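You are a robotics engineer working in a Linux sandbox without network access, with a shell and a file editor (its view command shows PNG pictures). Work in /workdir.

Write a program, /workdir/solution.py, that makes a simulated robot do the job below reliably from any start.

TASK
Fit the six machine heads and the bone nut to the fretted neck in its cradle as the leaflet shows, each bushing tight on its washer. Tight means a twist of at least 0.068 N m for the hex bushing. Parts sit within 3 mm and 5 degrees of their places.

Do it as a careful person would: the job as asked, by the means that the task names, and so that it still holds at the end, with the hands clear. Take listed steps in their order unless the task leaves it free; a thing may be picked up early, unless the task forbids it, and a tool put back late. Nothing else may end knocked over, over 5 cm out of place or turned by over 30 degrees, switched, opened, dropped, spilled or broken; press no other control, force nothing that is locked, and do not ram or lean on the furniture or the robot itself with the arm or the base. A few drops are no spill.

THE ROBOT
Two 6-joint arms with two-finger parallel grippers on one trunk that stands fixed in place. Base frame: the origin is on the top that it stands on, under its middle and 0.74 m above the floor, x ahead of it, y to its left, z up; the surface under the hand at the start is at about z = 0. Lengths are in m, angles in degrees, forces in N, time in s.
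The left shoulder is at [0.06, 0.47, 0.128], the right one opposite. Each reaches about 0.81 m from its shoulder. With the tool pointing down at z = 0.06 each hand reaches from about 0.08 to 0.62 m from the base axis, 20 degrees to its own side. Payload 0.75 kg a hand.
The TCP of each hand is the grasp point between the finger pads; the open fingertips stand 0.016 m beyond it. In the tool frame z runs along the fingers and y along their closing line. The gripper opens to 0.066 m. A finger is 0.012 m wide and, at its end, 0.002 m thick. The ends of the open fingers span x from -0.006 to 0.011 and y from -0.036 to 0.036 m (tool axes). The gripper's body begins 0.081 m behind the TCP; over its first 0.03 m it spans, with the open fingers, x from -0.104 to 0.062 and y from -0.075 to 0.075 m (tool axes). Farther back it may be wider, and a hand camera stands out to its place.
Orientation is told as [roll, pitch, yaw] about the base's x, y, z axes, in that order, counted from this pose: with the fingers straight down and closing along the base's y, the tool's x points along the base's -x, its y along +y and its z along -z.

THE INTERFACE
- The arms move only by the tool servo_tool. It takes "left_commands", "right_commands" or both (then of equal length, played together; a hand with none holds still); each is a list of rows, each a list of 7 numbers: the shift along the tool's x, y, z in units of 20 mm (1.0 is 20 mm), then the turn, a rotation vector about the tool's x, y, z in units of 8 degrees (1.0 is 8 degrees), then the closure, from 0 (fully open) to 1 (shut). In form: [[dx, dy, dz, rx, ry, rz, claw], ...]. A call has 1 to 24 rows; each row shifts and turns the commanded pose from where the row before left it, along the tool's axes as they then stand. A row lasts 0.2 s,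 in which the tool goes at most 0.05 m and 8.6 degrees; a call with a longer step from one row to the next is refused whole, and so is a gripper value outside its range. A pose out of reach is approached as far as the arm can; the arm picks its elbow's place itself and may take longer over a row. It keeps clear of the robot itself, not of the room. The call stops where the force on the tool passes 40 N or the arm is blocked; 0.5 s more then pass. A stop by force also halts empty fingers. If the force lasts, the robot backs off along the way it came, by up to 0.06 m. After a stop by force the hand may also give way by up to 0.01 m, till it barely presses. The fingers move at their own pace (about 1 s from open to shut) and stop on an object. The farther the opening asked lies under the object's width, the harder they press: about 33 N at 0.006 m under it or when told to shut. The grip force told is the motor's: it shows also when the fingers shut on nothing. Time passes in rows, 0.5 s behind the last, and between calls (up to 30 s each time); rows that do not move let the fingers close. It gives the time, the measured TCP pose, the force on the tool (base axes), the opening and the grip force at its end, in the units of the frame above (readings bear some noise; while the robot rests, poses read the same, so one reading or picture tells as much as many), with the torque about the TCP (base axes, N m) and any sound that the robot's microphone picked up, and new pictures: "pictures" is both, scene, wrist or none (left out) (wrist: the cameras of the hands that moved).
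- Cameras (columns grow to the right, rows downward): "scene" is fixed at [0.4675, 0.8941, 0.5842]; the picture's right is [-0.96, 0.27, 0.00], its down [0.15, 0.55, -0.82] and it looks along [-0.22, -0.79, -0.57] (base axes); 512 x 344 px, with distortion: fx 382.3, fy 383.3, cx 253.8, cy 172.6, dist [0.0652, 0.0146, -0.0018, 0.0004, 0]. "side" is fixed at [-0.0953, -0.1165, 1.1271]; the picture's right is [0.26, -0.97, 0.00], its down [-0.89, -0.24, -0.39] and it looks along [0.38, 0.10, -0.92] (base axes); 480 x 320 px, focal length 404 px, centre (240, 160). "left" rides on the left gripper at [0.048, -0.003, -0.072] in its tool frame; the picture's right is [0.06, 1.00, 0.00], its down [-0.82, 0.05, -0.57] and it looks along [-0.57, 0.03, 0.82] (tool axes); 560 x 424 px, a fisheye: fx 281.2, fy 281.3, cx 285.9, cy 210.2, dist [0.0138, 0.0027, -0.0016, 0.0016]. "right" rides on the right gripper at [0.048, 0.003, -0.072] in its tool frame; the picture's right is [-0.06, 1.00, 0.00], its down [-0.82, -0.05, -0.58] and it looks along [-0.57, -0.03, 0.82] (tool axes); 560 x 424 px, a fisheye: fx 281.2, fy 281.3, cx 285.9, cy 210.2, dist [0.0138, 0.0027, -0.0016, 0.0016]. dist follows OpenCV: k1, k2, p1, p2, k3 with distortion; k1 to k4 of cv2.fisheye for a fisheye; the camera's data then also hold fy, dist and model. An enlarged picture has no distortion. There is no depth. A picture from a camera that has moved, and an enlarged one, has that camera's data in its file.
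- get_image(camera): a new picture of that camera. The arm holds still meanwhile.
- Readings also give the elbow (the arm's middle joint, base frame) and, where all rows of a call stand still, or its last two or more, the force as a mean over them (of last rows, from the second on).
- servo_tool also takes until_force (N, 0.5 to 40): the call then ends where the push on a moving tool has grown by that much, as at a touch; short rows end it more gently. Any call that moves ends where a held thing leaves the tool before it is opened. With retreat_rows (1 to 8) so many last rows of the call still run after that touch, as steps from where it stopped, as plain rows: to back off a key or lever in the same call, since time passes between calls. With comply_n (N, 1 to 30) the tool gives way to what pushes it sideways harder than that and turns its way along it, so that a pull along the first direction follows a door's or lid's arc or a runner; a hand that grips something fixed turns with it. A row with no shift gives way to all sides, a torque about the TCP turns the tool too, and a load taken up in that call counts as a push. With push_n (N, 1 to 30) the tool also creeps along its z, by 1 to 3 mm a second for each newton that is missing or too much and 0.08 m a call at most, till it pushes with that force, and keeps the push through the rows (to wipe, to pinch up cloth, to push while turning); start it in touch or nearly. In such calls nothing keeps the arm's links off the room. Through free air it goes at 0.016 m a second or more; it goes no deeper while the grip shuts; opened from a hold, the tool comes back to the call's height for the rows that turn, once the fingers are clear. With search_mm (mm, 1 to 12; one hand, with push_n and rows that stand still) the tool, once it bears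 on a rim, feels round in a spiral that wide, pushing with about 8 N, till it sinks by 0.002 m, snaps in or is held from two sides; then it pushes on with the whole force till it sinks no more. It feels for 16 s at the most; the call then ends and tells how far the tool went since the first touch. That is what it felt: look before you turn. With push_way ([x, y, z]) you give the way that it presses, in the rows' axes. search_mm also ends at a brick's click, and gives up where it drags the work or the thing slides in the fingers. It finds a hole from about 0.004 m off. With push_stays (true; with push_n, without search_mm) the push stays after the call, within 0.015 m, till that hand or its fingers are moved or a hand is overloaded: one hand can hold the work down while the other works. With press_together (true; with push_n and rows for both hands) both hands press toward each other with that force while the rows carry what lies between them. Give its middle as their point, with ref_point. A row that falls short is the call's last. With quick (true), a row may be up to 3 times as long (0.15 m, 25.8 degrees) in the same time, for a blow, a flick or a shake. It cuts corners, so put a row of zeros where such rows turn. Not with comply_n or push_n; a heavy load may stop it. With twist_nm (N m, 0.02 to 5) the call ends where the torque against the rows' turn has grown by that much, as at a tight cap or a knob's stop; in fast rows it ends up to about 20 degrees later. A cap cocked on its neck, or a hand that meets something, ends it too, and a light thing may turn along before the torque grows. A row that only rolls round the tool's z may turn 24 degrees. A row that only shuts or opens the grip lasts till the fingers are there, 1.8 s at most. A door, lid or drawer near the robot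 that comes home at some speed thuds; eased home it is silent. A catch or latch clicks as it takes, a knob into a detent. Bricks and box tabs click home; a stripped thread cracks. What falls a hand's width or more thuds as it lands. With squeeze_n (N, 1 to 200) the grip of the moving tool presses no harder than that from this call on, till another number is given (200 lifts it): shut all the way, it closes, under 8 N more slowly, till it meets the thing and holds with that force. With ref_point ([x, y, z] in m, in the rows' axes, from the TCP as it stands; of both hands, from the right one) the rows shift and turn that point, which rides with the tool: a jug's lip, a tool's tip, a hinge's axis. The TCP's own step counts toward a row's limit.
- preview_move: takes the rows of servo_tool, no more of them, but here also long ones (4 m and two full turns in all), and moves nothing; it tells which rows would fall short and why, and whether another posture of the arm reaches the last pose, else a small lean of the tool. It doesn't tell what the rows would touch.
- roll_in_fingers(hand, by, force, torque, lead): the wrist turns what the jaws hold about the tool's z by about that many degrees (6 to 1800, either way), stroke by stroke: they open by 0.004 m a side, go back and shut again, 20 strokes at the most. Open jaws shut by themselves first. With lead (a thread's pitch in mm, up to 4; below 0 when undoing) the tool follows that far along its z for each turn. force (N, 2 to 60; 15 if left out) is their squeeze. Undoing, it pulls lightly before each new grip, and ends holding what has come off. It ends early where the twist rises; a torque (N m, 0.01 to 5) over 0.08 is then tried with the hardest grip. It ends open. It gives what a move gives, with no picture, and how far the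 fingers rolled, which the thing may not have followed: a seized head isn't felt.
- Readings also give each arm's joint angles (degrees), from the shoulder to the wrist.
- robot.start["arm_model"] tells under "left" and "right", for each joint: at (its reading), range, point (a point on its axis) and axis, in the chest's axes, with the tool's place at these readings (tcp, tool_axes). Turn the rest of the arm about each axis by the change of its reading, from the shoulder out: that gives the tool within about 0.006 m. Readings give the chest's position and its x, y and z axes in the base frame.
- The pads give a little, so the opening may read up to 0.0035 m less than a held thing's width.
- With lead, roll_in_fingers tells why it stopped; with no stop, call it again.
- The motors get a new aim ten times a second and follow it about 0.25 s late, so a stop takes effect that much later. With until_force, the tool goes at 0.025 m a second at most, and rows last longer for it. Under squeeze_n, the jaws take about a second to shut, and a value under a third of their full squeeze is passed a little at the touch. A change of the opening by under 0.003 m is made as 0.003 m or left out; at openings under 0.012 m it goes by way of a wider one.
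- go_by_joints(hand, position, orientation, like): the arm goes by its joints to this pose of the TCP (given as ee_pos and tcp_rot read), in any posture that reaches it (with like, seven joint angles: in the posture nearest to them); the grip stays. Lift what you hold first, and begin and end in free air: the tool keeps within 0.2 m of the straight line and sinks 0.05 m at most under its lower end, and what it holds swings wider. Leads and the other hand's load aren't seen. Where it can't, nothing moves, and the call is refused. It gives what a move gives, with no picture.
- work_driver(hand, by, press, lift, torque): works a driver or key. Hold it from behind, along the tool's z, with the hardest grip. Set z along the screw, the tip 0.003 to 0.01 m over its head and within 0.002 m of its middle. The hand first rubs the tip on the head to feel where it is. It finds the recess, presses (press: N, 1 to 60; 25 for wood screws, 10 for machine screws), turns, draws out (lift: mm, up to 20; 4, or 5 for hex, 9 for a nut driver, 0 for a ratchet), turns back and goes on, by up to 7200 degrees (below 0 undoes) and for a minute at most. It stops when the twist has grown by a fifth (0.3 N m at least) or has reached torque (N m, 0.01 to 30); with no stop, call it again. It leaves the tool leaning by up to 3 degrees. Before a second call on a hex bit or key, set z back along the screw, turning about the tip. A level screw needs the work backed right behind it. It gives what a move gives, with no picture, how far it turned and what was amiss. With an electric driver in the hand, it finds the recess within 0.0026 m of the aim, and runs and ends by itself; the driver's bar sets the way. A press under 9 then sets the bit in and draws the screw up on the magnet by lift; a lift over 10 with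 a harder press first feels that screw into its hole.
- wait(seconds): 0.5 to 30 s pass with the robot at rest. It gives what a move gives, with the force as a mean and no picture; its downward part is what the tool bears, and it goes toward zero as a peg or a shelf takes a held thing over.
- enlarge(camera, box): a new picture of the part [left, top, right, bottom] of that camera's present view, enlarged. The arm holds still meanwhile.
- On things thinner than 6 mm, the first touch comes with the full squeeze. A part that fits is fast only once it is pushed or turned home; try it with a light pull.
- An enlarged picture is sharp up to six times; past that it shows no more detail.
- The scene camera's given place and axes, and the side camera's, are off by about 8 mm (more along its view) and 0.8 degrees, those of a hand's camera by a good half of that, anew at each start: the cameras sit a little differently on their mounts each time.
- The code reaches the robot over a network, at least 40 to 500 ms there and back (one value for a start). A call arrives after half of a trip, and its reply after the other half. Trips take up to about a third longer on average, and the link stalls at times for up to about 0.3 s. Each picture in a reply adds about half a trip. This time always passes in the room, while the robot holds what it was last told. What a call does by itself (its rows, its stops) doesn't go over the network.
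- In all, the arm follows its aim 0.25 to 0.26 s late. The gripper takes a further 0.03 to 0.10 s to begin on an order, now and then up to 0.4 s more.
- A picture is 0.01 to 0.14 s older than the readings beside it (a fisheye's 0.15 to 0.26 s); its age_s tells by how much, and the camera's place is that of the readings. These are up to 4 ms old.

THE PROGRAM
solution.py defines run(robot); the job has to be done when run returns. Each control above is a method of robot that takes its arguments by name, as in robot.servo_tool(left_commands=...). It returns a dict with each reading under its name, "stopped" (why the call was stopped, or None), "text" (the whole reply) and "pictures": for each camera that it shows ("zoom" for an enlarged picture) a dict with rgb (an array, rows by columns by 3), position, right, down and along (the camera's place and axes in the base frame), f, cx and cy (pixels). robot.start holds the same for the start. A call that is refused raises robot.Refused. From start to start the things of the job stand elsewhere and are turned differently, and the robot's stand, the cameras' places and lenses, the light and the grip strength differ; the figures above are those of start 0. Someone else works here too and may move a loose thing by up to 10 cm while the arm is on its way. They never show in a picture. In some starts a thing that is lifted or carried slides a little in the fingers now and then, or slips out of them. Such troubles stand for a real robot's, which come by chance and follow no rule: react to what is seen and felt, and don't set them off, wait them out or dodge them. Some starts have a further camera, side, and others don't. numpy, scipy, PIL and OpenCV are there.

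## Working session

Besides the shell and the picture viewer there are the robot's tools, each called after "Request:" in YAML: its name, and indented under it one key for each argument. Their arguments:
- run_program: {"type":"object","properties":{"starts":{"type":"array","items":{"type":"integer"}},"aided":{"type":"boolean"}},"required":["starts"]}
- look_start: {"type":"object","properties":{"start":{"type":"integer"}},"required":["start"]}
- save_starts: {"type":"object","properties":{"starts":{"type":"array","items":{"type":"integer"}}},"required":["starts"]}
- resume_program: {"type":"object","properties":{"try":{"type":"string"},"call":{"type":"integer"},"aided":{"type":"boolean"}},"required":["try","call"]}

Start 0 reads:
t: 0.0
left_ee_pos: [0.3717, 0.3096, 0.27]
left_tcp_rot: [0.4, 0.6, -0.1]
left_ft_force: [-0.2, -0.4, 0.4]
left_ft_torque: [0.01, 0.06, -0.01]
left_grip_width: 0.066
left_gripper_force: 0.0
left_joint angles: [27.2, -0.7, 0.0, 82.8, -0.1, 98.7, 27.1]
left_elbow: [0.1101, 0.444, 0.429]
right_ee_pos: [0.3493, -0.0519, 0.2136]
right_tcp_rot: [-0.8, 0.6, 0.2]
right_ft_force: [-0.6, -0.3, 1.9]
right_ft_torque: [-0.02, -0.01, 0.0]
right_grip_width: 0.066
right_gripper_force: 0.0
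right_joint angles: [55.3, 35.0, 0.0, 40.7, 0.1, 105.3, 55.1]
right_elbow: [0.1861, -0.288, 0.34]
chest position: [-0.0, 0.0002, 0.1278]
chest axes: [[1.0, 0.0, 0.0], [0.0, 1.0, 0.0], [0.0, 0.0, 1.0]]
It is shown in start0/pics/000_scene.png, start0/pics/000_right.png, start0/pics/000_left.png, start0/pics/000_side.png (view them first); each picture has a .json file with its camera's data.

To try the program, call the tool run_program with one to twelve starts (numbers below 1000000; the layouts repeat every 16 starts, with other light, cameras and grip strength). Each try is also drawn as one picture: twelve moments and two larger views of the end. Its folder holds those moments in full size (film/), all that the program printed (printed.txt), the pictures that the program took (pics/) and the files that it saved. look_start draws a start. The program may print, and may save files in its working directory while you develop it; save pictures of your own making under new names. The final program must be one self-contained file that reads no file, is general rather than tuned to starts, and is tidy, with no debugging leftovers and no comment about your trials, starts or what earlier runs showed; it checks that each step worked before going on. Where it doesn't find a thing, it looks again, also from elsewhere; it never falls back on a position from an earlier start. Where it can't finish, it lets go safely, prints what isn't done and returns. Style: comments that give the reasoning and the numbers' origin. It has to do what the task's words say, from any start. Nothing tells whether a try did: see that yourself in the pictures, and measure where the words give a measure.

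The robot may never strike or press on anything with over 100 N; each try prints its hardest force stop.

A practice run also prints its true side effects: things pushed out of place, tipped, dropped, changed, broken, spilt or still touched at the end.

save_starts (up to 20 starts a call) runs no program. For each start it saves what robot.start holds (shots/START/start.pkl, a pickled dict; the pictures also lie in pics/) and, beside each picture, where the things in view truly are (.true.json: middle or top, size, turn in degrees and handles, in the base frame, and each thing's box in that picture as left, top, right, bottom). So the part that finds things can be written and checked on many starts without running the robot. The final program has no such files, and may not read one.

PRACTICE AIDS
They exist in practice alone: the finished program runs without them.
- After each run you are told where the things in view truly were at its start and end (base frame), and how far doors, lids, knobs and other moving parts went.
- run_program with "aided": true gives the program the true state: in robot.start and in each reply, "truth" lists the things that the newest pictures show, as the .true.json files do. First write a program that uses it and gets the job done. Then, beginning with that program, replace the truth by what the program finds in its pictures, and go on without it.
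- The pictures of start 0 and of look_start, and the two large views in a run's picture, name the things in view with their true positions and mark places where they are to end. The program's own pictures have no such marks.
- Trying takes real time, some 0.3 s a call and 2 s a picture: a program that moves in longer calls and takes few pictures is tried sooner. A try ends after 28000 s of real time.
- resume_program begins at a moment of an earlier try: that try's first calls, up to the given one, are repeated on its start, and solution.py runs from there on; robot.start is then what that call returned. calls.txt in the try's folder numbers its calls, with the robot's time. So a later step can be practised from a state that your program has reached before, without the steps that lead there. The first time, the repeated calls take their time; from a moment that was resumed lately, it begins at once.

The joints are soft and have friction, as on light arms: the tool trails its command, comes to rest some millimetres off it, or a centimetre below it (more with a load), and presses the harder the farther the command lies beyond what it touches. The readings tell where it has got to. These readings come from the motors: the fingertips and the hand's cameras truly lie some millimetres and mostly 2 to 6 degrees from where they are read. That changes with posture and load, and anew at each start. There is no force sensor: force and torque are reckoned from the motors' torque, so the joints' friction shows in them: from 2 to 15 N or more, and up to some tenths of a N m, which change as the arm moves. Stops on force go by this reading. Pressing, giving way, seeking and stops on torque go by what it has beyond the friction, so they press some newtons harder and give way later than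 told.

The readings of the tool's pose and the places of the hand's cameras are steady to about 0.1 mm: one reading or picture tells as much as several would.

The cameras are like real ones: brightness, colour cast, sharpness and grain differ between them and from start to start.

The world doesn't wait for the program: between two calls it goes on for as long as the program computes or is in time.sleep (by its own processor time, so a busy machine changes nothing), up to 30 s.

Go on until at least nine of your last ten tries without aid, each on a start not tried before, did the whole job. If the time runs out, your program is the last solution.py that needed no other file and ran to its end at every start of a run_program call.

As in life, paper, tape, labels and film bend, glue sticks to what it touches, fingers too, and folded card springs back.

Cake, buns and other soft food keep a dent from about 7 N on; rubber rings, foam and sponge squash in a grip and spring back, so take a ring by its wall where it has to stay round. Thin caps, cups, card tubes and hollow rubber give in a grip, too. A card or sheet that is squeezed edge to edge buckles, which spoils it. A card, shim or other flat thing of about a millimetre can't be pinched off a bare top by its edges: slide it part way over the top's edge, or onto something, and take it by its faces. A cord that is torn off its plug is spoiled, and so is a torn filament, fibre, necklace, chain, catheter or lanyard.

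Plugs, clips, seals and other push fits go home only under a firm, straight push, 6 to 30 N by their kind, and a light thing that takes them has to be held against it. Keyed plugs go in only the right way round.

```bash
cd /workdir; ls -laR . | head -50; nproc; free -g; python3 -c "import cv2, numpy, scipy; print(cv2.__version__, numpy.__version__, scipy.__version__)"; for f in start0/pics/*.json; do echo $f; cat $f; echo; done
```

```text
.:
total 16
drwxr-xr-x  4 agent agent 4096 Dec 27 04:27 .
drwxr-xr-x 22 root  root  4096 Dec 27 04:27 ..
drwxr-xr-x  2 agent agent 4096 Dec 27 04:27 pics
drwxr-xr-x  3 agent agent 4096 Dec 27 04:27 start0

./pics:
total 8
drwxr-xr-x 2 agent agent 4096 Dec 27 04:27 .
drwxr-xr-x 4 agent agent 4096 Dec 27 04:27 ..

./start0:
total 12
drwxr-xr-x 3 agent agent 4096 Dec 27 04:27 .
drwxr-xr-x 4 agent agent 4096 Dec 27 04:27 ..
drwxr-xr-x 2 agent agent 4096 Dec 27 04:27 pics

./start0/pics:
total 1264
drwxr-xr-x 2 agent agent   4096 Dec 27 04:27 .
drwxr-xr-x 3 agent agent   4096 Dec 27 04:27 ..
-rw-r--r-- 1 agent agent    274 Jan  1  1970 000_left.json
-rw-r--r-- 1 agent agent 320584 Jan  1  1970 000_left.png
-rw-r--r-- 1 agent agent    274 Jan  1  1970 000_right.json
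-rw-r--r-- 1 agent agent 386359 Jan  1  1970 000_right.png
-rw-r--r-- 1 agent agent    275 Jan  1  1970 000_scene.json
-rw-r--r-- 1 agent agent 280458 Jan  1  1970 000_scene.png
-rw-r--r-- 1 agent agent    200 Jan  1  1970 000_side.json
-rw-r--r-- 1 agent agent 271595 Jan  1  1970 000_side.png
2
               total        used        free      shared  buff/cache   available
Mem:               3           0           3           0           0           3
Swap:              0           0           0
4.12.0 2.3.5 1.16.1
start0/pics/000_left.json
{"position": [0.3252, 0.3064, 0.3421], "right": [-0.0569, 0.9984, 0.0085], "down": [0.8233, 0.0422, 0.5661], "along": [0.5648, 0.0392, -0.8243], "f": 281.2, "cx": 285.9, "cy": 210.2, "fy": 281.3, "dist": [0.0138, 0.0027, -0.0016, 0.0016], "model": "fisheye", "age_s": 0.197}
start0/pics/000_right.json
{"position": [0.3023, -0.048, 0.2864], "right": [0.057, 0.9983, -0.0135], "down": [0.823, -0.0392, 0.5668], "along": [0.5653, -0.0434, -0.8237], "f": 281.2, "cx": 285.9, "cy": 210.2, "fy": 281.3, "dist": [0.0138, 0.0027, -0.0016, 0.0016], "model": "fisheye", "age_s": 0.193}
start0/pics/000_scene.json
{"position": [0.4675, 0.8941, 0.5842], "right": [-0.9628, 0.2704, 0.0], "down": [0.1541, 0.5489, -0.8216], "along": [-0.2221, -0.791, -0.5701], "f": 382.3, "cx": 253.8, "cy": 172.6, "fy": 383.3, "dist": [0.0652, 0.0146, -0.0018, 0.0004, 0], "model": "radial", "age_s": 0.027}
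start0/pics/000_side.json
{"position": [-0.0953, -0.1165, 1.1271], "right": [0.2558, -0.9667, 0.0], "down": [-0.8888, -0.2351, -0.3935], "along": [0.3804, 0.1006, -0.9193], "f": 404.5, "cx": 240.0, "cy": 160.0, "age_s": 0.042}
```

View /workdir/start0/pics/000_scene.png

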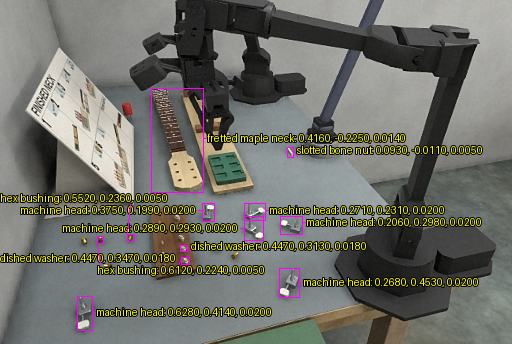

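View /workdir/start0/pics/000_right.png

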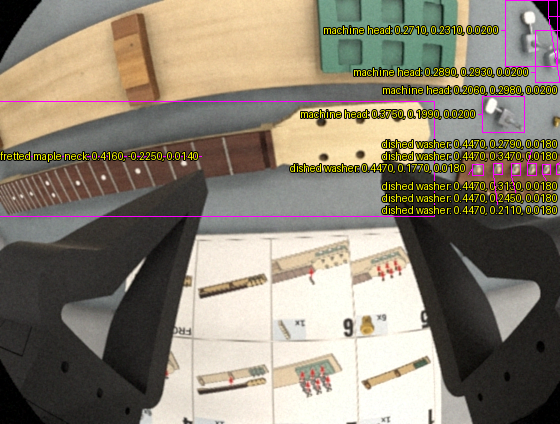

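View /workdir/start0/pics/000_left.png

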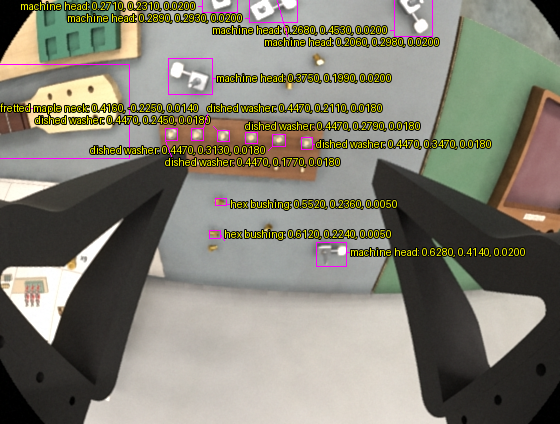

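View /workdir/start0/pics/000_side.png

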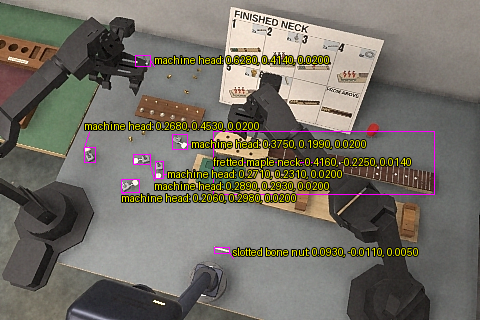

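Request:
save_starts:
  starts: [0,1,2,3,4,5,6,7,8,9,10,11,12,13,14,15]

```text
shots/0: start.pkl, pics/000_scene.true.json, pics/000_right.true.json, pics/000_left.true.json, pics/000_side.true.json
shots/1: start.pkl, pics/000_scene.true.json, pics/000_right.true.json, pics/000_left.true.json, pics/000_side.true.json
shots/2: start.pkl, pics/000_scene.true.json, pics/000_right.true.json, pics/000_left.true.json, pics/000_side.true.json
shots/3: start.pkl, pics/000_scene.true.json, pics/000_right.true.json, pics/000_left.true.json, pics/000_side.true.json
shots/4: start.pkl, pics/000_scene.true.json, pics/000_right.true.json, pics/000_left.true.json, pics/000_side.true.json
shots/5: start.pkl, pics/000_scene.true.json, pics/000_right.true.json, pics/000_left.true.json, pics/000_side.true.json
shots/6: start.pkl, pics/000_scene.true.json, pics/000_right.true.json, pics/000_left.true.json, pics/000_side.true.json
shots/7: start.pkl, pics/000_scene.true.json, pics/000_right.true.json, pics/000_left.true.json, pics/000_side.true.json
shots/8: start.pkl, pics/000_scene.true.json, pics/000_right.true.json, pics/000_left.true.json, pics/000_side.true.json
shots/9: start.pkl, pics/000_scene.true.json, pics/000_right.true.json, pics/000_left.true.json, pics/000_side.true.json
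shots/10: start.pkl, pics/000_scene.true.json, pics/000_right.true.json, pics/000_left.true.json, pics/000_side.true.json
shots/11: start.pkl, pics/000_scene.true.json, pics/000_right.true.json, pics/000_left.true.json, pics/000_side.true.json
shots/12: start.pkl, pics/000_scene.true.json, pics/000_right.true.json, pics/000_left.true.json, pics/000_side.true.json
shots/13: start.pkl, pics/000_scene.true.json, pics/000_right.true.json, pics/000_left.true.json, pics/000_side.true.json
shots/14: start.pkl, pics/000_scene.true.json, pics/000_right.true.json, pics/000_left.true.json, pics/000_side.true.json
shots/15: start.pkl, pics/000_scene.true.json, pics/000_right.true.json, pics/000_left.true.json, pics/000_side.true.json
```

Request:
look_start:
  start: 1

```text
t: 0.0
left_ee_pos: [0.4008, 0.262, 0.2151]
left_tcp_rot: [0.5, 0.7, -0.2]
left_ft_force: [-0.2, -0.7, 0.8]
left_ft_torque: [-0.02, 0.01, -0.01]
left_grip_width: 0.0661
left_gripper_force: 0.0
left_joint angles: [31.4, 8.3, 0.0, 82.0, 0.0, 90.6, 31.2]
left_elbow: [0.147, 0.417, 0.416]
right_ee_pos: [0.3315, -0.119, 0.2148]
right_tcp_rot: [-0.7, 0.5, 0.3]
right_ft_force: [0.2, 0.8, 0.4]
right_ft_torque: [0.01, 0.01, 0.01]
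right_grip_width: 0.0661
right_gripper_force: 0.0
right_joint angles: [52.3, 17.6, 0.0, 68.9, 0.0, 94.5, 51.9]
right_elbow: [0.15, -0.353, 0.3961]
chest position: [0.0, 0.0001, 0.128]
chest axes: [[1.0, 0.0, 0.0], [0.0, 1.0, 0.0], [0.0, 0.0, 1.0]]
pictures: runs/002_start1/pics/000_scene.png, runs/002_start1/pics/000_right.png, runs/002_start1/pics/000_left.png, runs/002_start1/pics/000_side.png
```

```bash
cd /workdir; ls shots/0 shots/0/pics; cat shots/0/pics/000_scene.true.json; echo; cat shots/0/pics/000_left.true.json; echo; python3 -c "
import pickle
d=pickle.load(open('shots/0/start.pkl','rb'))
for k,v in d.items():
    if k=='pictures':
        for c,p in v.items(): print(c,{a:(b.shape if hasattr(b,'shape') else b) for a,b in p.items()})
    else: print(k,':',v)
"
```

```text
shots/0:
pics
start.pkl

shots/0/pics:
000_left.json
000_left.png
000_left.true.json
000_right.json
000_right.png
000_right.true.json
000_scene.json
000_scene.png
000_scene.true.json
000_side.json
000_side.png
000_side.true.json
{"time_s": 0.0, "things": [{"name": "fretted maple neck", "centre": [0.416, -0.225, 0.014], "size": [0.653, 0.073, 0.028], "yaw": -88.0, "tilt": 0, "foot_top_z": [0.0, 0.028], "box": [151, 88, 203, 192]}, {"name": "slotted bone nut", "centre": [0.093, -0.011, 0.005], "size": [0.005, 0.042, 0.01], "yaw": 179.0, "tilt": 0, "foot_top_z": [0.0, 0.01], "box": [287, 147, 293, 157]}, {"name": "machine head", "centre": [0.268, 0.453, 0.02], "size": [0.023, 0.048, 0.04], "yaw": -42.0, "tilt": 0, "foot_top_z": [0.0, 0.04], "box": [279, 268, 299, 297]}, {"name": "dished washer", "centre": [0.447, 0.347, 0.018], "size": [0.015, 0.015, 0.002], "yaw": -90.0, "tilt": 0, "foot_top_z": [0.017, 0.019], "box": [181, 257, 189, 264]}, {"name": "machine head", "centre": [0.271, 0.231, 0.02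], "size": [0.023, 0.048, 0.04], "yaw": 109.0, "tilt": 0, "foot_top_z": [0.0, 0.04], "box": [244, 203, 265, 220]}, {"name": "dished washer", "centre": [0.447, 0.313, 0.018], "size": [0.015, 0.015, 0.002], "yaw": -90.0, "tilt": 0, "foot_top_z": [0.017, 0.019], "box": [180, 245, 187, 251]}, {"name": "machine head", "centre": [0.375, 0.199, 0.02], "size": [0.023, 0.048, 0.04], "yaw": 161.0, "tilt": 0, "foot_top_z": [0.0, 0.04], "box": [202, 203, 214, 221]}, {"name": "dished washer", "centre": [0.447, 0.279, 0.018], "size": [0.015, 0.015, 0.002], "yaw": -90.0, "tilt": 0, "foot_top_z": [0.017, 0.019]}, {"name": "machine head", "centre": [0.289, 0.293, 0.02], "size": [0.023, 0.048, 0.04], "yaw": 32.0, "tilt": 0, "foot_top_z": [0.0, 0.04], "box": [244, 216, 263, 240]}, {"name": "dished washer", "centre": [0.447, 0.245, 0.018], "size": [0.015, 0.015, 0.002], "yaw": -90.0, "tilt": 0, "foot_top_z": [0.017, 0.019]}, {"name": "machine head", "centre": [0.628, 0.414, 0.02], "size": [0.023, 0.048, 0.04], "yaw": 7.0, "tilt": 0, "foot_top_z": [0.0, 0.04], "box": [77, 296, 92, 330]}, {"name": "dished washer", "centre": [0.447, 0.211, 0.018], "size": [0.015, 0.015, 0.002], "yaw": -90.0, "tilt": 0, "foot_top_z": [0.017, 0.019]}, {"name": "machine head", "centre": [0.206, 0.298, 0.02], "size": [0.023, 0.048, 0.04], "yaw": -131.0, "tilt": 0, "foot_top_z": [0.0, 0.04], "box": [280, 216, 302, 234]}, {"name": "dished washer", "centre": [0.447, 0.177, 0.018], "size": [0.015, 0.015, 0.002], "yaw": -90.0, "tilt": 0, "foot_top_z": [0.017, 0.019]}, {"name": "hex bushing", "centre": [0.612, 0.224, 0.005], "size": [0.01, 0.012, 0.013], "yaw": -87.0, "tilt": 83, "foot_top_z": [-0.001, 0.011], "box": [97, 236, 103, 243]}, {"name": "hex bushing", "centre": [0.552, 0.236, 0.005], "size": [0.01, 0.012, 0.013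], "yaw": 71.0, "tilt": 83, "foot_top_z": [-0.001, 0.011], "box": [127, 234, 134, 241]}]}
{"time_s": 0.0, "things": [{"name": "fretted maple neck", "centre": [0.416, -0.225, 0.014], "size": [0.653, 0.073, 0.028], "yaw": -88.0, "tilt": 0, "foot_top_z": [0.0, 0.028], "box": [-38, 64, 129, 158]}, {"name": "slotted bone nut", "centre": [0.093, -0.011, 0.005], "size": [0.005, 0.042, 0.01], "yaw": 179.0, "tilt": 0, "foot_top_z": [0.0, 0.01]}, {"name": "machine head", "centre": [0.268, 0.453, 0.02], "size": [0.023, 0.048, 0.04], "yaw": -42.0, "tilt": 0, "foot_top_z": [0.0, 0.04], "box": [394, -11, 432, 36]}, {"name": "dished washer", "centre": [0.447, 0.347, 0.018], "size": [0.015, 0.015, 0.002], "yaw": -90.0, "tilt": 0, "foot_top_z": [0.017, 0.019], "box": [301, 137, 312, 149]}, {"name": "machine head", "centre": [0.271, 0.231, 0.02], "size": [0.023, 0.048, 0.04], "yaw": 109.0, "tilt": 0, "foot_top_z": [0.0, 0.04], "box": [202, -34, 237, 12]}, {"name": "dished washer", "centre": [0.447, 0.313, 0.018], "size": [0.015, 0.015, 0.002], "yaw": -90.0, "tilt": 0, "foot_top_z": [0.017, 0.019], "box": [272, 134, 285, 146]}, {"name": "machine head", "centre": [0.375, 0.199, 0.02], "size": [0.023, 0.048, 0.04], "yaw": 161.0, "tilt": 0, "foot_top_z": [0.0, 0.04], "box": [168, 58, 212, 94]}, {"name": "dished washer", "centre": [0.447, 0.279, 0.018], "size": [0.015, 0.015, 0.002], "yaw": -90.0, "tilt": 0, "foot_top_z": [0.017, 0.019], "box": [245, 132, 257, 143]}, {"name": "machine head", "centre": [0.289, 0.293, 0.02], "size": [0.023, 0.048, 0.04], "yaw": 32.0, "tilt": 0, "foot_top_z": [0.0, 0.04], "box": [249, -7, 297, 22]}, {"name": "dished washer", "centre": [0.447, 0.245, 0.018], "size": [0.015, 0.015, 0.002], "yaw": -90.0, "tilt": 0, "foot_top_z": [0.017, 0.019], "box": [217, 130, 229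, 141]}, {"name": "machine head", "centre": [0.628, 0.414, 0.02], "size": [0.023, 0.048, 0.04], "yaw": 7.0, "tilt": 0, "foot_top_z": [0.0, 0.04], "box": [316, 242, 346, 266]}, {"name": "dished washer", "centre": [0.447, 0.211, 0.018], "size": [0.015, 0.015, 0.002], "yaw": -90.0, "tilt": 0, "foot_top_z": [0.017, 0.019], "box": [191, 128, 203, 140]}, {"name": "machine head", "centre": [0.206, 0.298, 0.02], "size": [0.023, 0.048, 0.04], "yaw": -131.0, "tilt": 0, "foot_top_z": [0.0, 0.04], "box": [264, -81, 311, -45]}, {"name": "dished washer", "centre": [0.447, 0.177, 0.018], "size": [0.015, 0.015, 0.002], "yaw": -90.0, "tilt": 0, "foot_top_z": [0.017, 0.019], "box": [165, 128, 177, 140]}, {"name": "hex bushing", "centre": [0.612, 0.224, 0.005], "size": [0.01, 0.012, 0.013], "yaw": -87.0, "tilt": 83, "foot_top_z": [-0.001, 0.011], "box": [209, 230, 220, 238]}, {"name": "hex bushing", "centre": [0.552, 0.236, 0.005], "size": [0.01, 0.012, 0.013], "yaw": 71.0, "tilt": 83, "foot_top_z": [-0.001, 0.011], "box": [215, 198, 226, 205]}]}
stopped : None
text : t: 0.0
left_ee_pos: [0.3717, 0.3096, 0.27]
left_tcp_rot: [0.4, 0.6, -0.1]
left_ft_force: [-0.2, -0.4, 0.4]
left_ft_torque: [0.01, 0.06, -0.01]
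left_grip_width: 0.066
left_gripper_force: 0.0
left_joint angles: [27.2, -0.7, 0.0, 82.8, -0.1, 98.7, 27.1]
left_elbow: [0.1101, 0.444, 0.429]
right_ee_pos: [0.3493, -0.0519, 0.2136]
right_tcp_rot: [-0.8, 0.6, 0.2]
right_ft_force: [-0.6, -0.3, 1.9]
right_ft_torque: [-0.02, -0.01, 0.0]
right_grip_width: 0.066
right_gripper_force: 0.0
right_joint angles: [55.3, 35.0, 0.0, 40.7, 0.1, 105.3, 55.1]
right_elbow: [0.1861, -0.288, 0.34]
chest position: [-0.0, 0.0002, 0.1278]
chest axes: [[1.0, 0.0, 0.0], [0.0, 1.0, 0.0], [0.0, 0.0, 1.0]]
t : 0.0
left_ee_pos : [0.3717, 0.3096, 0.27]
left_tcp_rot : [0.4, 0.6, -0.1]
left_ft_force : [-0.2, -0.4, 0.4]
left_ft_torque : [0.01, 0.06, -0.01]
left_grip_width : 0.066
left_gripper_force : 0.0
left_joint angles : [27.2, -0.7, 0.0, 82.8, -0.1, 98.7, 27.1]
left_elbow : [0.1101, 0.444, 0.429]
right_ee_pos : [0.3493, -0.0519, 0.2136]
right_tcp_rot : [-0.8, 0.6, 0.2]
right_ft_force : [-0.6, -0.3, 1.9]
right_ft_torque : [-0.02, -0.01, 0.0]
right_grip_width : 0.066
right_gripper_force : 0.0
right_joint angles : [55.3, 35.0, 0.0, 40.7, 0.1, 105.3, 55.1]
right_elbow : [0.1861, -0.288, 0.34]
chest position : [-0.0, 0.0002, 0.1278]
chest axes : [[1.0, 0.0, 0.0], [0.0, 1.0, 0.0], [0.0, 0.0, 1.0]]
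scene {'position': (3,), 'right': (3,), 'down': (3,), 'along': (3,), 'f': 382.3, 'cx': 253.8, 'cy': 172.6, 'fy': 383.3, 'dist': (5,), 'model': 'radial', 'age_s': 0.027, 'rgb': (344, 512, 3)}
right {'position': (3,), 'right': (3,), 'down': (3,), 'along': (3,), 'f': 281.2, 'cx': 285.9, 'cy': 210.2, 'fy': 281.3, 'dist': (4,), 'model': 'fisheye', 'age_s': 0.193, 'rgb': (424, 560, 3)}
left {'position': (3,), 'right': (3,), 'down': (3,), 'along': (3,), 'f': 281.2, 'cx': 285.9, 'cy': 210.2, 'fy': 281.3, 'dist': (4,), 'model': 'fisheye', 'age_s': 0.197, 'rgb': (424, 560, 3)}
side {'position': (3,), 'right': (3,), 'down': (3,), 'along': (3,), 'f': 404.5, 'cx': 240.0, 'cy': 160.0, 'age_s': 0.042, 'rgb': (320, 480, 3)}
arm_model : {'left': {'at': [27.23, -0.68, 0.0, 82.8, -0.06, 98.66, 27.07], 'range': [[-175.0, 175.0], [-104.0, 70.0], [0.0, 0.0], [2.0, 178.0], [-175.0, 175.0], [-105.0, 126.0], [-175.0, 175.0]], 'point': [[0.06, 0.47, -0.048], [0.06, 0.47, 0.0], [0.06, 0.47, 0.0], [0.1098, 0.4444, 0.3007], [0.286, 0.3537, 0.3281], [0.374, 0.3084, 0.3419], [0.3728, 0.3092, 0.2371]], 'axis': [[0.0, 0.0, -1.0], [0.4575, 0.8892, 0.0], [0.0, 0.0, 0.0], [0.4575, 0.8892, 0.0], [-0.8808, 0.4532, -0.1371], [0.4574, 0.8893, 0.001], [0.0117, -0.0071, 0.9999]], 'slides': [False, False, False, False, False, False, False], 'tcp': [0.3718, 0.3098, 0.1421], 'tool_axes': [[-0.9999, 0.0017, 0.0109], [0.0018, 1.0, 0.0071], [-0.0109, 0.0071, -0.9999]]}, 'right': {'at': [55.31, 35.03, 0.0, 40.71, 0.07, 105.26, 55.07], 'range': [[-175.0, 175.0], [-104.0, 70.0], [0.0, 0.0], [2.0, 178.0], [-175.0, 175.0], [-105.0, 126.0], [-175.0, 175.0]], 'point': [[0.06, -0.47, -0.048], [0.06, -0.47, 0.0], [0.06, -0.47, 0.0], [0.1858, -0.2883, 0.2115], [0.2961, -0.1289, 0.2608], [0.3513, -0.0493, 0.2854], [0.3501, -0.0507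, 0.1807]], 'axis': [[0.0, 0.0, 1.0], [-0.8222, 0.5692, 0.0], [0.0, 0.0, 0.0], [-0.8222, 0.5692, 0.0], [0.5517, 0.7969, 0.2463], [-0.8224, 0.5689, 0.0012], [-0.0109, -0.0137, -0.9998]], 'slides': [False, False, False, False, False, False, False], 'tcp': [0.3492, -0.052, 0.0857], 'tool_axes': [[-0.9999, -0.0036, 0.0102], [-0.0037, 0.9999, -0.0136], [-0.0101, -0.0137, -0.9999]]}}
```

```bash
cd /workdir; mkdir -p tmp; python3 -c "
import cv2,numpy as np
for name,cam in (('side','side'),('scene','scene')):
  for h in range(2):
    ims=[cv2.imread(f'shots/{i}/pics/000_{cam}.png') for i in range(h*8,h*8+8)]
    ims=[cv2.resize(i,(512,344)) for i in ims]
    ims.append(np.zeros_like(ims[0]))
    cv2.imwrite(f'tmp/m_{name}{h}.png',np.vstack([np.hstack(ims[r*3:r*3+3]) for r in range(3)]))
"
```

```text
(no output)
```

View /workdir/tmp/m_side0.png

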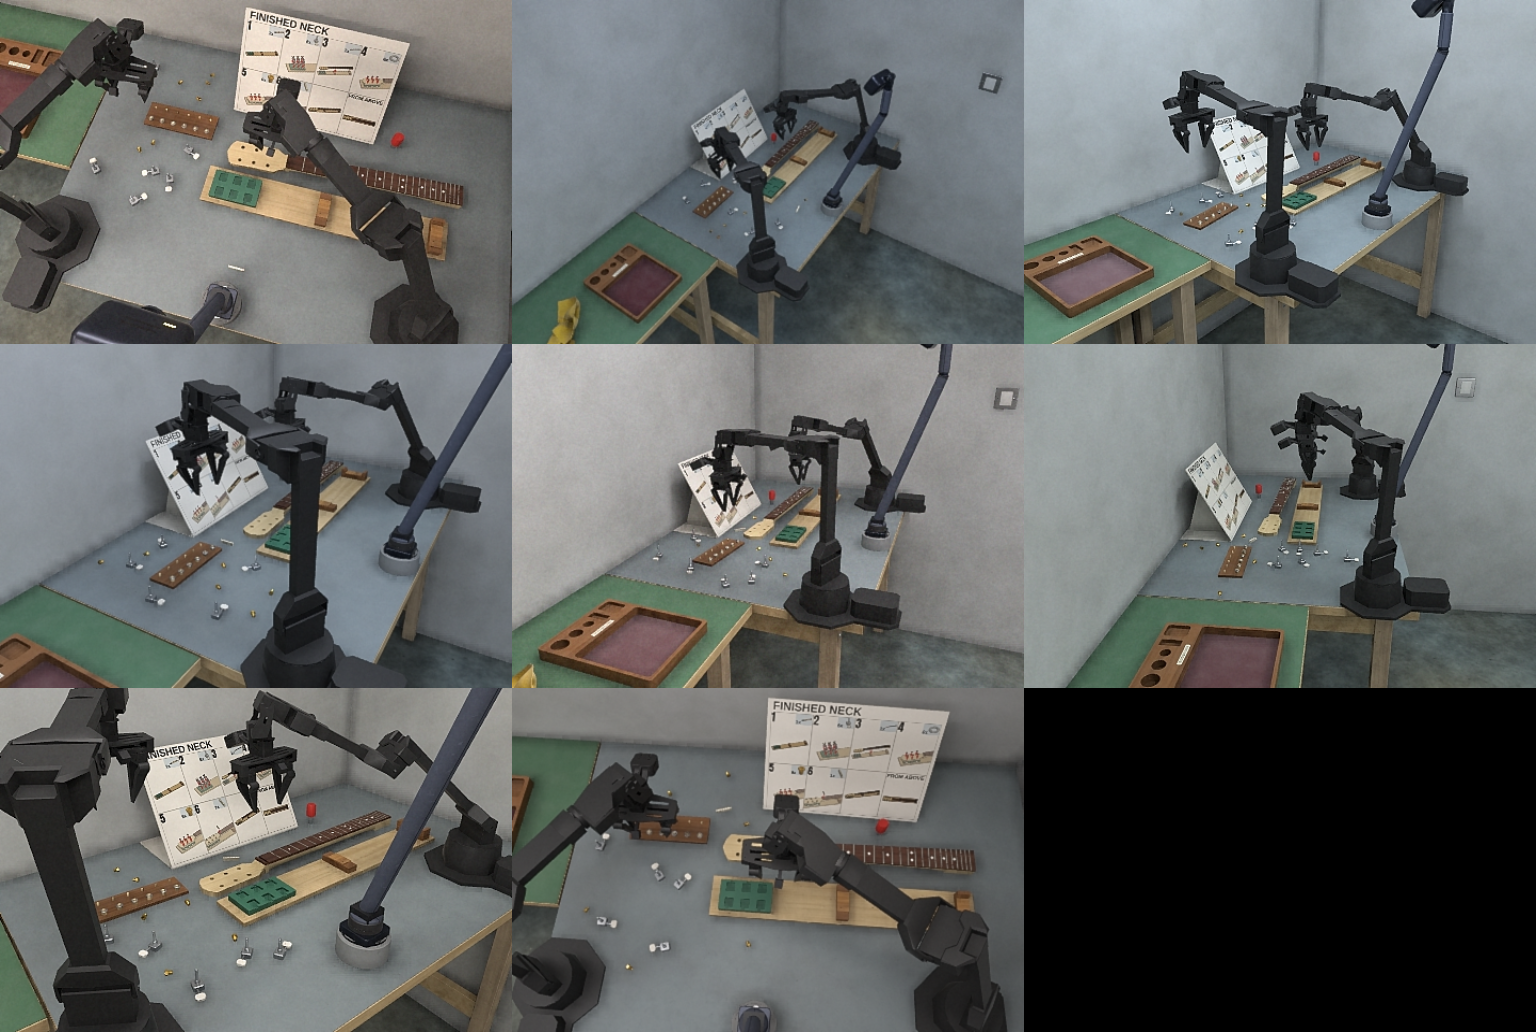

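View /workdir/tmp/m_side1.png

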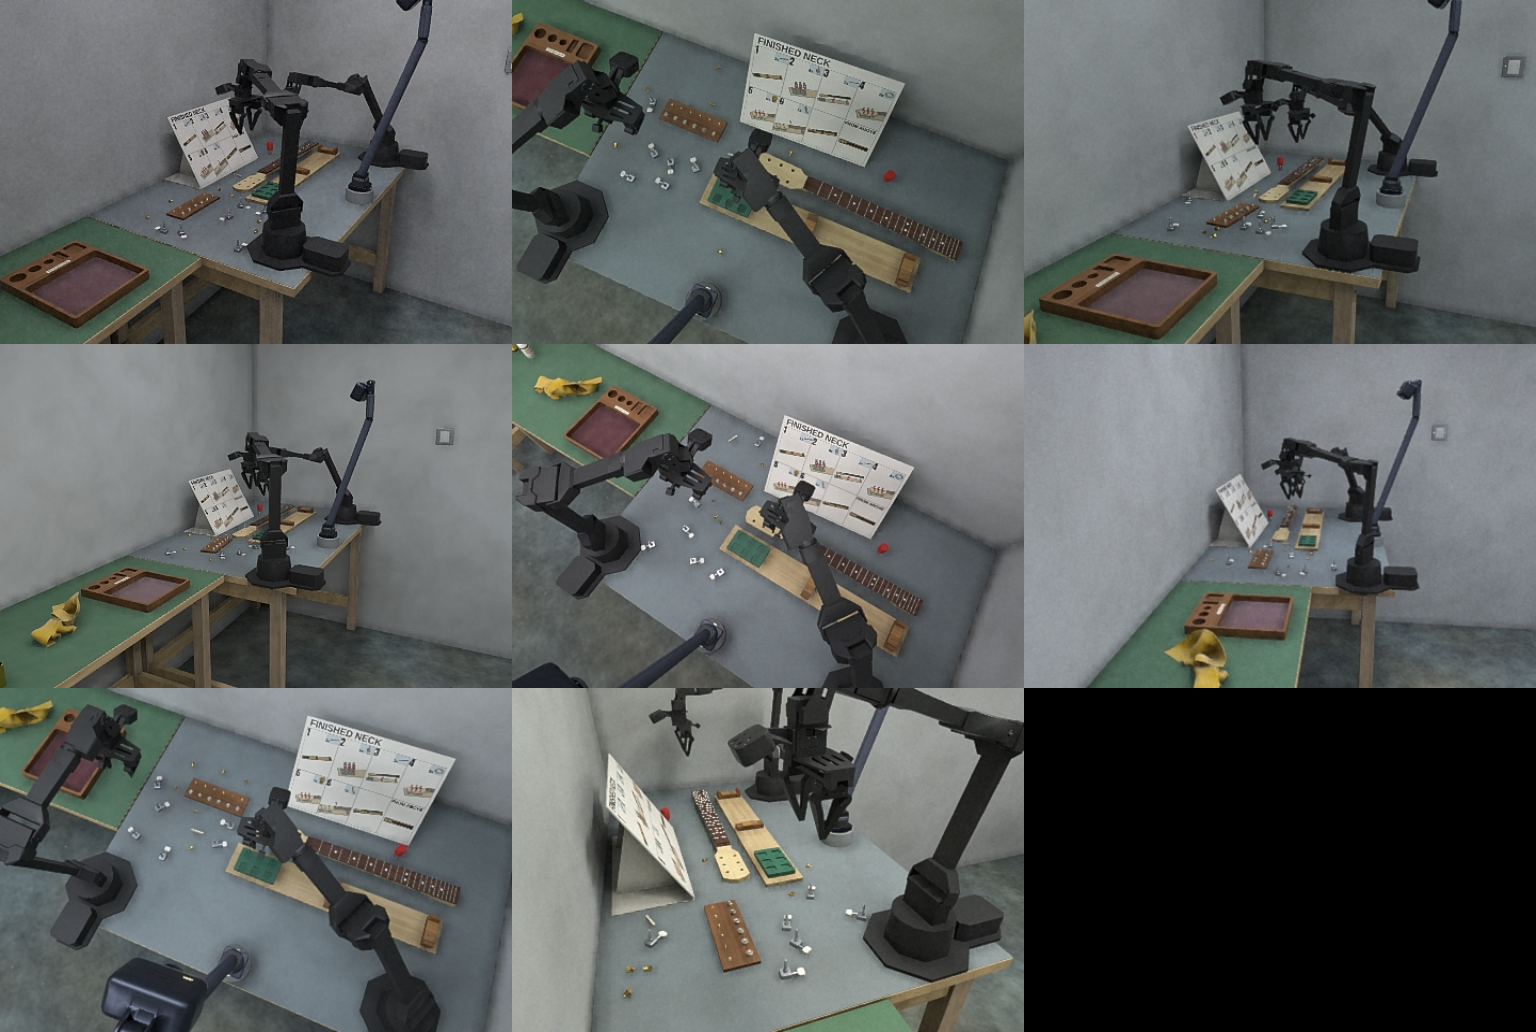

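```bash
cd /workdir; cat > solution.py <<'EOF'
import numpy as np, cv2
def save(n, r, cam='zoom'):
    p = r['pictures'][cam]
    cv2.imwrite(n + '.png', p['rgb'][:, :, ::-1])
    print(n, {k: (v if k != 'rgb' else v.shape) for k, v in p.items()})
def run(robot):
    print([k for k in dir(robot) if not k.startswith('_')])
    print(robot.start.get('truth'))
    r = robot.enlarge(camera='side', box=[215, 0, 395, 140]); save('leaf_side', r)
    print(r['text'])
    for i, b in enumerate([[190, 220, 330, 326], [300, 220, 440, 326], [190, 320, 330, 424], [300, 320, 440, 424], [290, 0, 470, 120]]):
        r = robot.enlarge(camera='right', box=b); save('leaf_r%d' % i, r)
    r = robot.enlarge(camera='side', box=[340, 100, 420, 160]); save('red', r)
    r = robot.enlarge(camera='left', box=[150, 100, 330, 200]); save('strip', r)
    r = robot.enlarge(camera='left', box=[150, 40, 240, 110]); save('head', r)
    r = robot.enlarge(camera='left', box=[190, 190, 290, 260]); save('bush', r)
EOF
```

```text
(no output)
```

Request:
run_program:
  starts: [0]
  aided: true

```text
start 0: the program ran to its end; ended at 2 s after 10 calls; force stops 0; side effects: none; picture: runs/003_start0/film.png
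truly, at the start (base frame, m): fretted maple neck middle [0.416, -0.225, 0.014], turned -88.0 degrees; slotted bone nut middle [0.093, -0.011, 0.005], turned 179.0 degrees; machine head middle [0.268, 0.453, 0.02], turned -42.0 degrees; dished washer middle [0.447, 0.347, 0.018], turned -90.0 degrees; machine head middle [0.271, 0.231, 0.02], turned 109.0 degrees; dished washer middle [0.447, 0.313, 0.018], turned -90.0 degrees; machine head middle [0.375, 0.199, 0.02], turned 161.0 degrees; dished washer middle [0.447, 0.279, 0.018], turned -90.0 degrees; machine head middle [0.289, 0.293, 0.02], turned 32.0 degrees; dished washer middle [0.447, 0.245, 0.018], turned -90.0 degrees; machine head middle [0.628, 0.414, 0.02], turned 7.0 degrees; dished washer middle [0.447, 0.211, 0.018], turned -90.0 degrees; machine head middle [0.206, 0.298, 0.02], turned -131.0 degrees; dished washer middle [0.447, 0.177, 0.018], turned -90.0 degrees; hex bushing middle [0.612, 0.224, 0.005], turned -87.0 degrees; hex bushing middle [0.552, 0.236, 0.005], turned 71.0 degrees
truly, at the end (base frame, m): fretted maple neck middle [0.416, -0.225, 0.014], turned -88.0 degrees; slotted bone nut middle [0.093, -0.011, 0.005], turned 179.0 degrees; machine head middle [0.268, 0.453, 0.02], turned -42.0 degrees; dished washer middle [0.447, 0.347, 0.018], turned -90.0 degrees; machine head middle [0.271, 0.231, 0.02], turned 109.0 degrees; dished washer middle [0.447, 0.313, 0.018], turned -90.0 degrees; machine head middle [0.375, 0.199, 0.02], turned 161.0 degrees; dished washer middle [0.447, 0.279, 0.018], turned -90.0 degrees; machine head middle [0.289, 0.293, 0.02], turned 32.0 degrees; dished washer middle [0.447, 0.245, 0.018], turned -90.0 degrees; machine head middle [0.628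, 0.414, 0.02], turned 7.0 degrees; dished washer middle [0.447, 0.211, 0.018], turned -90.0 degrees; machine head middle [0.206, 0.298, 0.02], turned -131.0 degrees; dished washer middle [0.447, 0.177, 0.018], turned -90.0 degrees; hex bushing middle [0.612, 0.224, 0.005], turned -87.0 degrees; hex bushing middle [0.552, 0.236, 0.005], turned 71.0 degrees
 'f': 924.7, 'cx': 91.4, 'cy': 365.7, 'age_s': 0.042, 'rgb': (320, 480, 3)}
2.29 times; it has an f, cx and cy of its own
leaf_r0 {'position': array([ 0.3025, -0.0477,  0.2859]), 'right': array([ 0.057 ,  0.9984, -0.0118]), 'down': array([ 0.8223, -0.0402,  0.5676]), 'along': array([ 0.5662, -0.042 , -0.8231]), 'f': 1031.4, 'cx': 387.3, 'cy': 27.7, 'age_s': 0.215, 'rgb': (560, 560, 3)}
leaf_r1 {'position': array([ 0.3025, -0.0477,  0.2858]), 'right': array([ 0.0568,  0.9984, -0.0114]), 'down': array([ 0.8221, -0.0403,  0.5679]), 'along': array([ 0.5665, -0.0416, -0.823 ]), 'f': 937.3, 'cx': -47.1, 'cy': 35.3, 'age_s': 0.191, 'rgb': (560, 560, 3)}
leaf_r2 {'position': array([ 0.3025, -0.0477,  0.2857]), 'right': array([ 0.0568,  0.9984, -0.0114]), 'down': array([ 0.8221, -0.0403,  0.5679]), 'along': array([ 0.5665, -0.0416, -0.823 ]), 'f': 877.3, 'cx': 388.0, 'cy': -333.4, 'age_s': 0.193, 'rgb': (560, 560, 3)}
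leaf_r3 {'position': array([ 0.3025, -0.0477,  0.2857]), 'right': array([ 0.0568,  0.9984, -0.0114]), 'down': array([ 0.8221, -0.0403,  0.5679]), 'along': array([ 0.5665, -0.0416, -0.823 ]), 'f': 775.2, 'cx': -41.1, 'cy': -296.0, 'age_s': 0.195, 'rgb': (560, 560, 3)}
leaf_r4 {'position': array([ 0.3024, -0.0477,  0.2857]), 'right': array([ 0.0568,  0.9984, -0.0115]), 'down': array([ 0.8221, -0.0402,  0.5679]), 'along': array([ 0.5664, -0.0417, -0.8231]), 'f': 581.1, 'cx': -8.9, 'cy': 700.8, 'age_s': 0.191, 'rgb': (560, 560, 3)}
red {'position': array([-0.0953, -0.1165,  1.1271]), 'right': array([ 0.2558, -0.9667,  0.    ]), 'down': array([-0.8888, -0.2351, -0.3935]), 'along': array([ 0.3804,  0.1006, -0.9193]), 'f': 2157.6, 'cx': -506.7, 'cy': 320.0, 'age_s': 0.026, 'rgb': (320, 480, 3)}
strip {'position': array([0.3253, 0.3064, 0.3421]), 'right': array([-0.0569,  0.9984,  0.0089]), 'down': array([0.8231, 0.0419, 0.5664]), 'along': array([ 0.5651,  0.0396, -0.8241]), 'f': 778.6, 'cx': 430.3, 'cy': 468.5, 'age_s': 0.213, 'rgb': (560, 560, 3)}
head {'position': array([0.3253, 0.3064, 0.3421]), 'right': array([-0.0569,  0.9984,  0.009 ]), 'down': array([0.8231, 0.0419, 0.5664]), 'along': array([ 0.5651,  0.0396, -0.8241]), 'f': 1301.5, 'cx': 783.3, 'cy': 1014.3, 'age_s': 0.209, 'rgb': (560, 560, 3)}
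bush {'position': array([0.3253, 0.3064, 0.3421]), 'right': array([-0.0569,  0.9984,  0.009 ]), 'down': array([0.8231, 0.0419, 0.5665]), 'along': array([ 0.5651,  0.0396, -0.824 ]), 'f': 1503.1, 'cx': 538.0, 'cy': 196.2, 'age_s': 0.195, 'rgb': (560, 560, 3)}
```

```bash
cd /workdir; ls -R runs/003_start0; cat runs/003_start0/calls.txt; head -c 3000 runs/003_start0/printed.txt; cd runs/003_start0;  python3 -c "
import cv2,numpy as np
ims=[cv2.imread(f'leaf_r{i}.png')[::-1,::-1] for i in (3,2,1,0)]
cv2.imwrite('../../tmp/a.png',np.vstack([np.hstack(ims[:2]),np.hstack(ims[2:])]))
ims=[cv2.imread(f'{i}.png') for i in ('leaf_r4','strip','head','bush')]
cv2.imwrite('../../tmp/b.png',np.vstack([np.hstack(ims[:2]),np.hstack(ims[2:])]))
ims=[cv2.imread(f'{i}.png') for i in ('leaf_side','red')]
cv2.imwrite('../../tmp/c.png',cv2.resize(np.hstack(ims),None,fx=1.5,fy=1.5,interpolation=cv2.INTER_CUBIC))
"
```

```text
runs/003_start0:
bush.png
calls.txt
film
film.png
head.png
leaf_r0.png
leaf_r1.png
leaf_r2.png
leaf_r3.png
leaf_r4.png
leaf_side.png
pics
printed.txt
red.png
solution.py
strip.png

runs/003_start0/film:
00_0s.png
01_0s.png
02_0s.png
03_0s.png
04_0s.png
05_0s.png
06_2s.png
07_2s.png
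08_2s.png
09_2s.png
10_2s.png
11_2s.png

runs/003_start0/pics:
000_left.json
000_left.png
000_right.json
000_right.png
000_scene.json
000_scene.png
000_side.json
000_side.png
001_zoom.json
001_zoom.png
002_zoom.json
002_zoom.png
003_zoom.json
003_zoom.png
004_zoom.json
004_zoom.png
005_zoom.json
005_zoom.png
006_zoom.json
006_zoom.png
007_zoom.json
007_zoom.png
008_zoom.json
008_zoom.png
009_zoom.json
009_zoom.png
010_zoom.json
010_zoom.png
1 0.1 s enlarge
2 0.3 s enlarge
3 0.5 s enlarge
4 0.8 s enlarge
5 1.0 s enlarge
6 1.3 s enlarge
7 1.5 s enlarge
8 1.7 s enlarge
9 1.9 s enlarge
10 2.1 s enlarge
['Refused', 'start']
[{'name': 'fretted maple neck', 'centre': [0.416, -0.225, 0.014], 'size': [0.653, 0.073, 0.028], 'yaw': -88.0, 'tilt': 0, 'foot_top_z': [0.0, 0.028]}, {'name': 'slotted bone nut', 'centre': [0.093, -0.011, 0.005], 'size': [0.005, 0.042, 0.01], 'yaw': 179.0, 'tilt': 0, 'foot_top_z': [0.0, 0.01]}, {'name': 'machine head', 'centre': [0.268, 0.453, 0.02], 'size': [0.023, 0.048, 0.04], 'yaw': -42.0, 'tilt': 0, 'foot_top_z': [0.0, 0.04]}, {'name': 'dished washer', 'centre': [0.447, 0.347, 0.018], 'size': [0.015, 0.015, 0.002], 'yaw': -90.0, 'tilt': 0, 'foot_top_z': [0.017, 0.019]}, {'name': 'machine head', 'centre': [0.271, 0.231, 0.02], 'size': [0.023, 0.048, 0.04], 'yaw': 109.0, 'tilt': 0, 'foot_top_z': [0.0, 0.04]}, {'name': 'dished washer', 'centre': [0.447, 0.313, 0.018], 'size': [0.015, 0.015, 0.002], 'yaw': -90.0, 'tilt': 0, 'foot_top_z': [0.017, 0.019]}, {'name': 'machine head', 'centre': [0.375, 0.199, 0.02], 'size': [0.023, 0.048, 0.04], 'yaw': 161.0, 'tilt': 0, 'foot_top_z': [0.0, 0.04]}, {'name': 'dished washer', 'centre': [0.447, 0.279, 0.018], 'size': [0.015, 0.015, 0.002], 'yaw': -90.0, 'tilt': 0, 'foot_top_z': [0.017, 0.019]}, {'name': 'machine head',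 'centre': [0.289, 0.293, 0.02], 'size': [0.023, 0.048, 0.04], 'yaw': 32.0, 'tilt': 0, 'foot_top_z': [0.0, 0.04]}, {'name': 'dished washer', 'centre': [0.447, 0.245, 0.018], 'size': [0.015, 0.015, 0.002], 'yaw': -90.0, 'tilt': 0, 'foot_top_z': [0.017, 0.019]}, {'name': 'machine head', 'centre': [0.628, 0.414, 0.02], 'size': [0.023, 0.048, 0.04], 'yaw': 7.0, 'tilt': 0, 'foot_top_z': [0.0, 0.04]}, {'name': 'dished washer', 'centre': [0.447, 0.211, 0.018], 'size': [0.015, 0.015, 0.002], 'yaw': -90.0, 'tilt': 0, 'foot_top_z': [0.017, 0.019]}, {'name': 'machine head', 'centre': [0.206, 0.298, 0.02], 'size': [0.023, 0.048, 0.04], 'yaw': -131.0, 'tilt': 0, 'foot_top_z': [0.0, 0.04]}, {'name': 'dished washer', 'centre': [0.447, 0.177, 0.018], 'size': [0.015, 0.015, 0.002], 'yaw': -90.0, 'tilt': 0, 'foot_top_z': [0.017, 0.019]}, {'name': 'hex bushing', 'centre': [0.612, 0.224, 0.005], 'size': [0.01, 0.012, 0.013], 'yaw': -87.0, 'tilt': 83, 'foot_top_z': [-0.001, 0.011]}, {'name': 'hex bushing', 'centre': [0.552, 0.236, 0.005], 'size': [0.01, 0.012, 0.013], 'yaw': 71.0, 'tilt': 83, 'foot_top_z': [-0.001, 0.011]}]
leaf_side {'position': array([-0.0953, -0.1165,  1.1271]), 'right': array([ 0.2558, -0.9667,  0.    ]), 'down': array([-0.8888, -0.2351, -0.3935]), 'along': array([ 0.3804,  0.1006, -0.9193]), 'f': 924.7, 'cx': 91.4, 'cy': 365.7, 'age_s': 0.042, 'rgb': (320, 480, 3)}
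2.29 times; it has an f, cx and cy of its own
leaf_r0 {'position': array([ 0.3025, -0.0477,  0.2859]), 'right': array([ 0.057 ,  0.9984, -0.0118]), 'down': array([ 0.8223, -0.0402,  0.5676]), 'along': array([ 0.5662, -0.042 , -0.8231]), 'f': 1031.4, 'cx': 387.3, 'cy': 27.7, 'age_s': 0.215, 'rgb': (560, 560, 3)}
leaf_r1 {'position': array([ 0.3025, -0.0477,  0.2858]), 'right': array([ 0.0568,  0.9984, -0.0114
```

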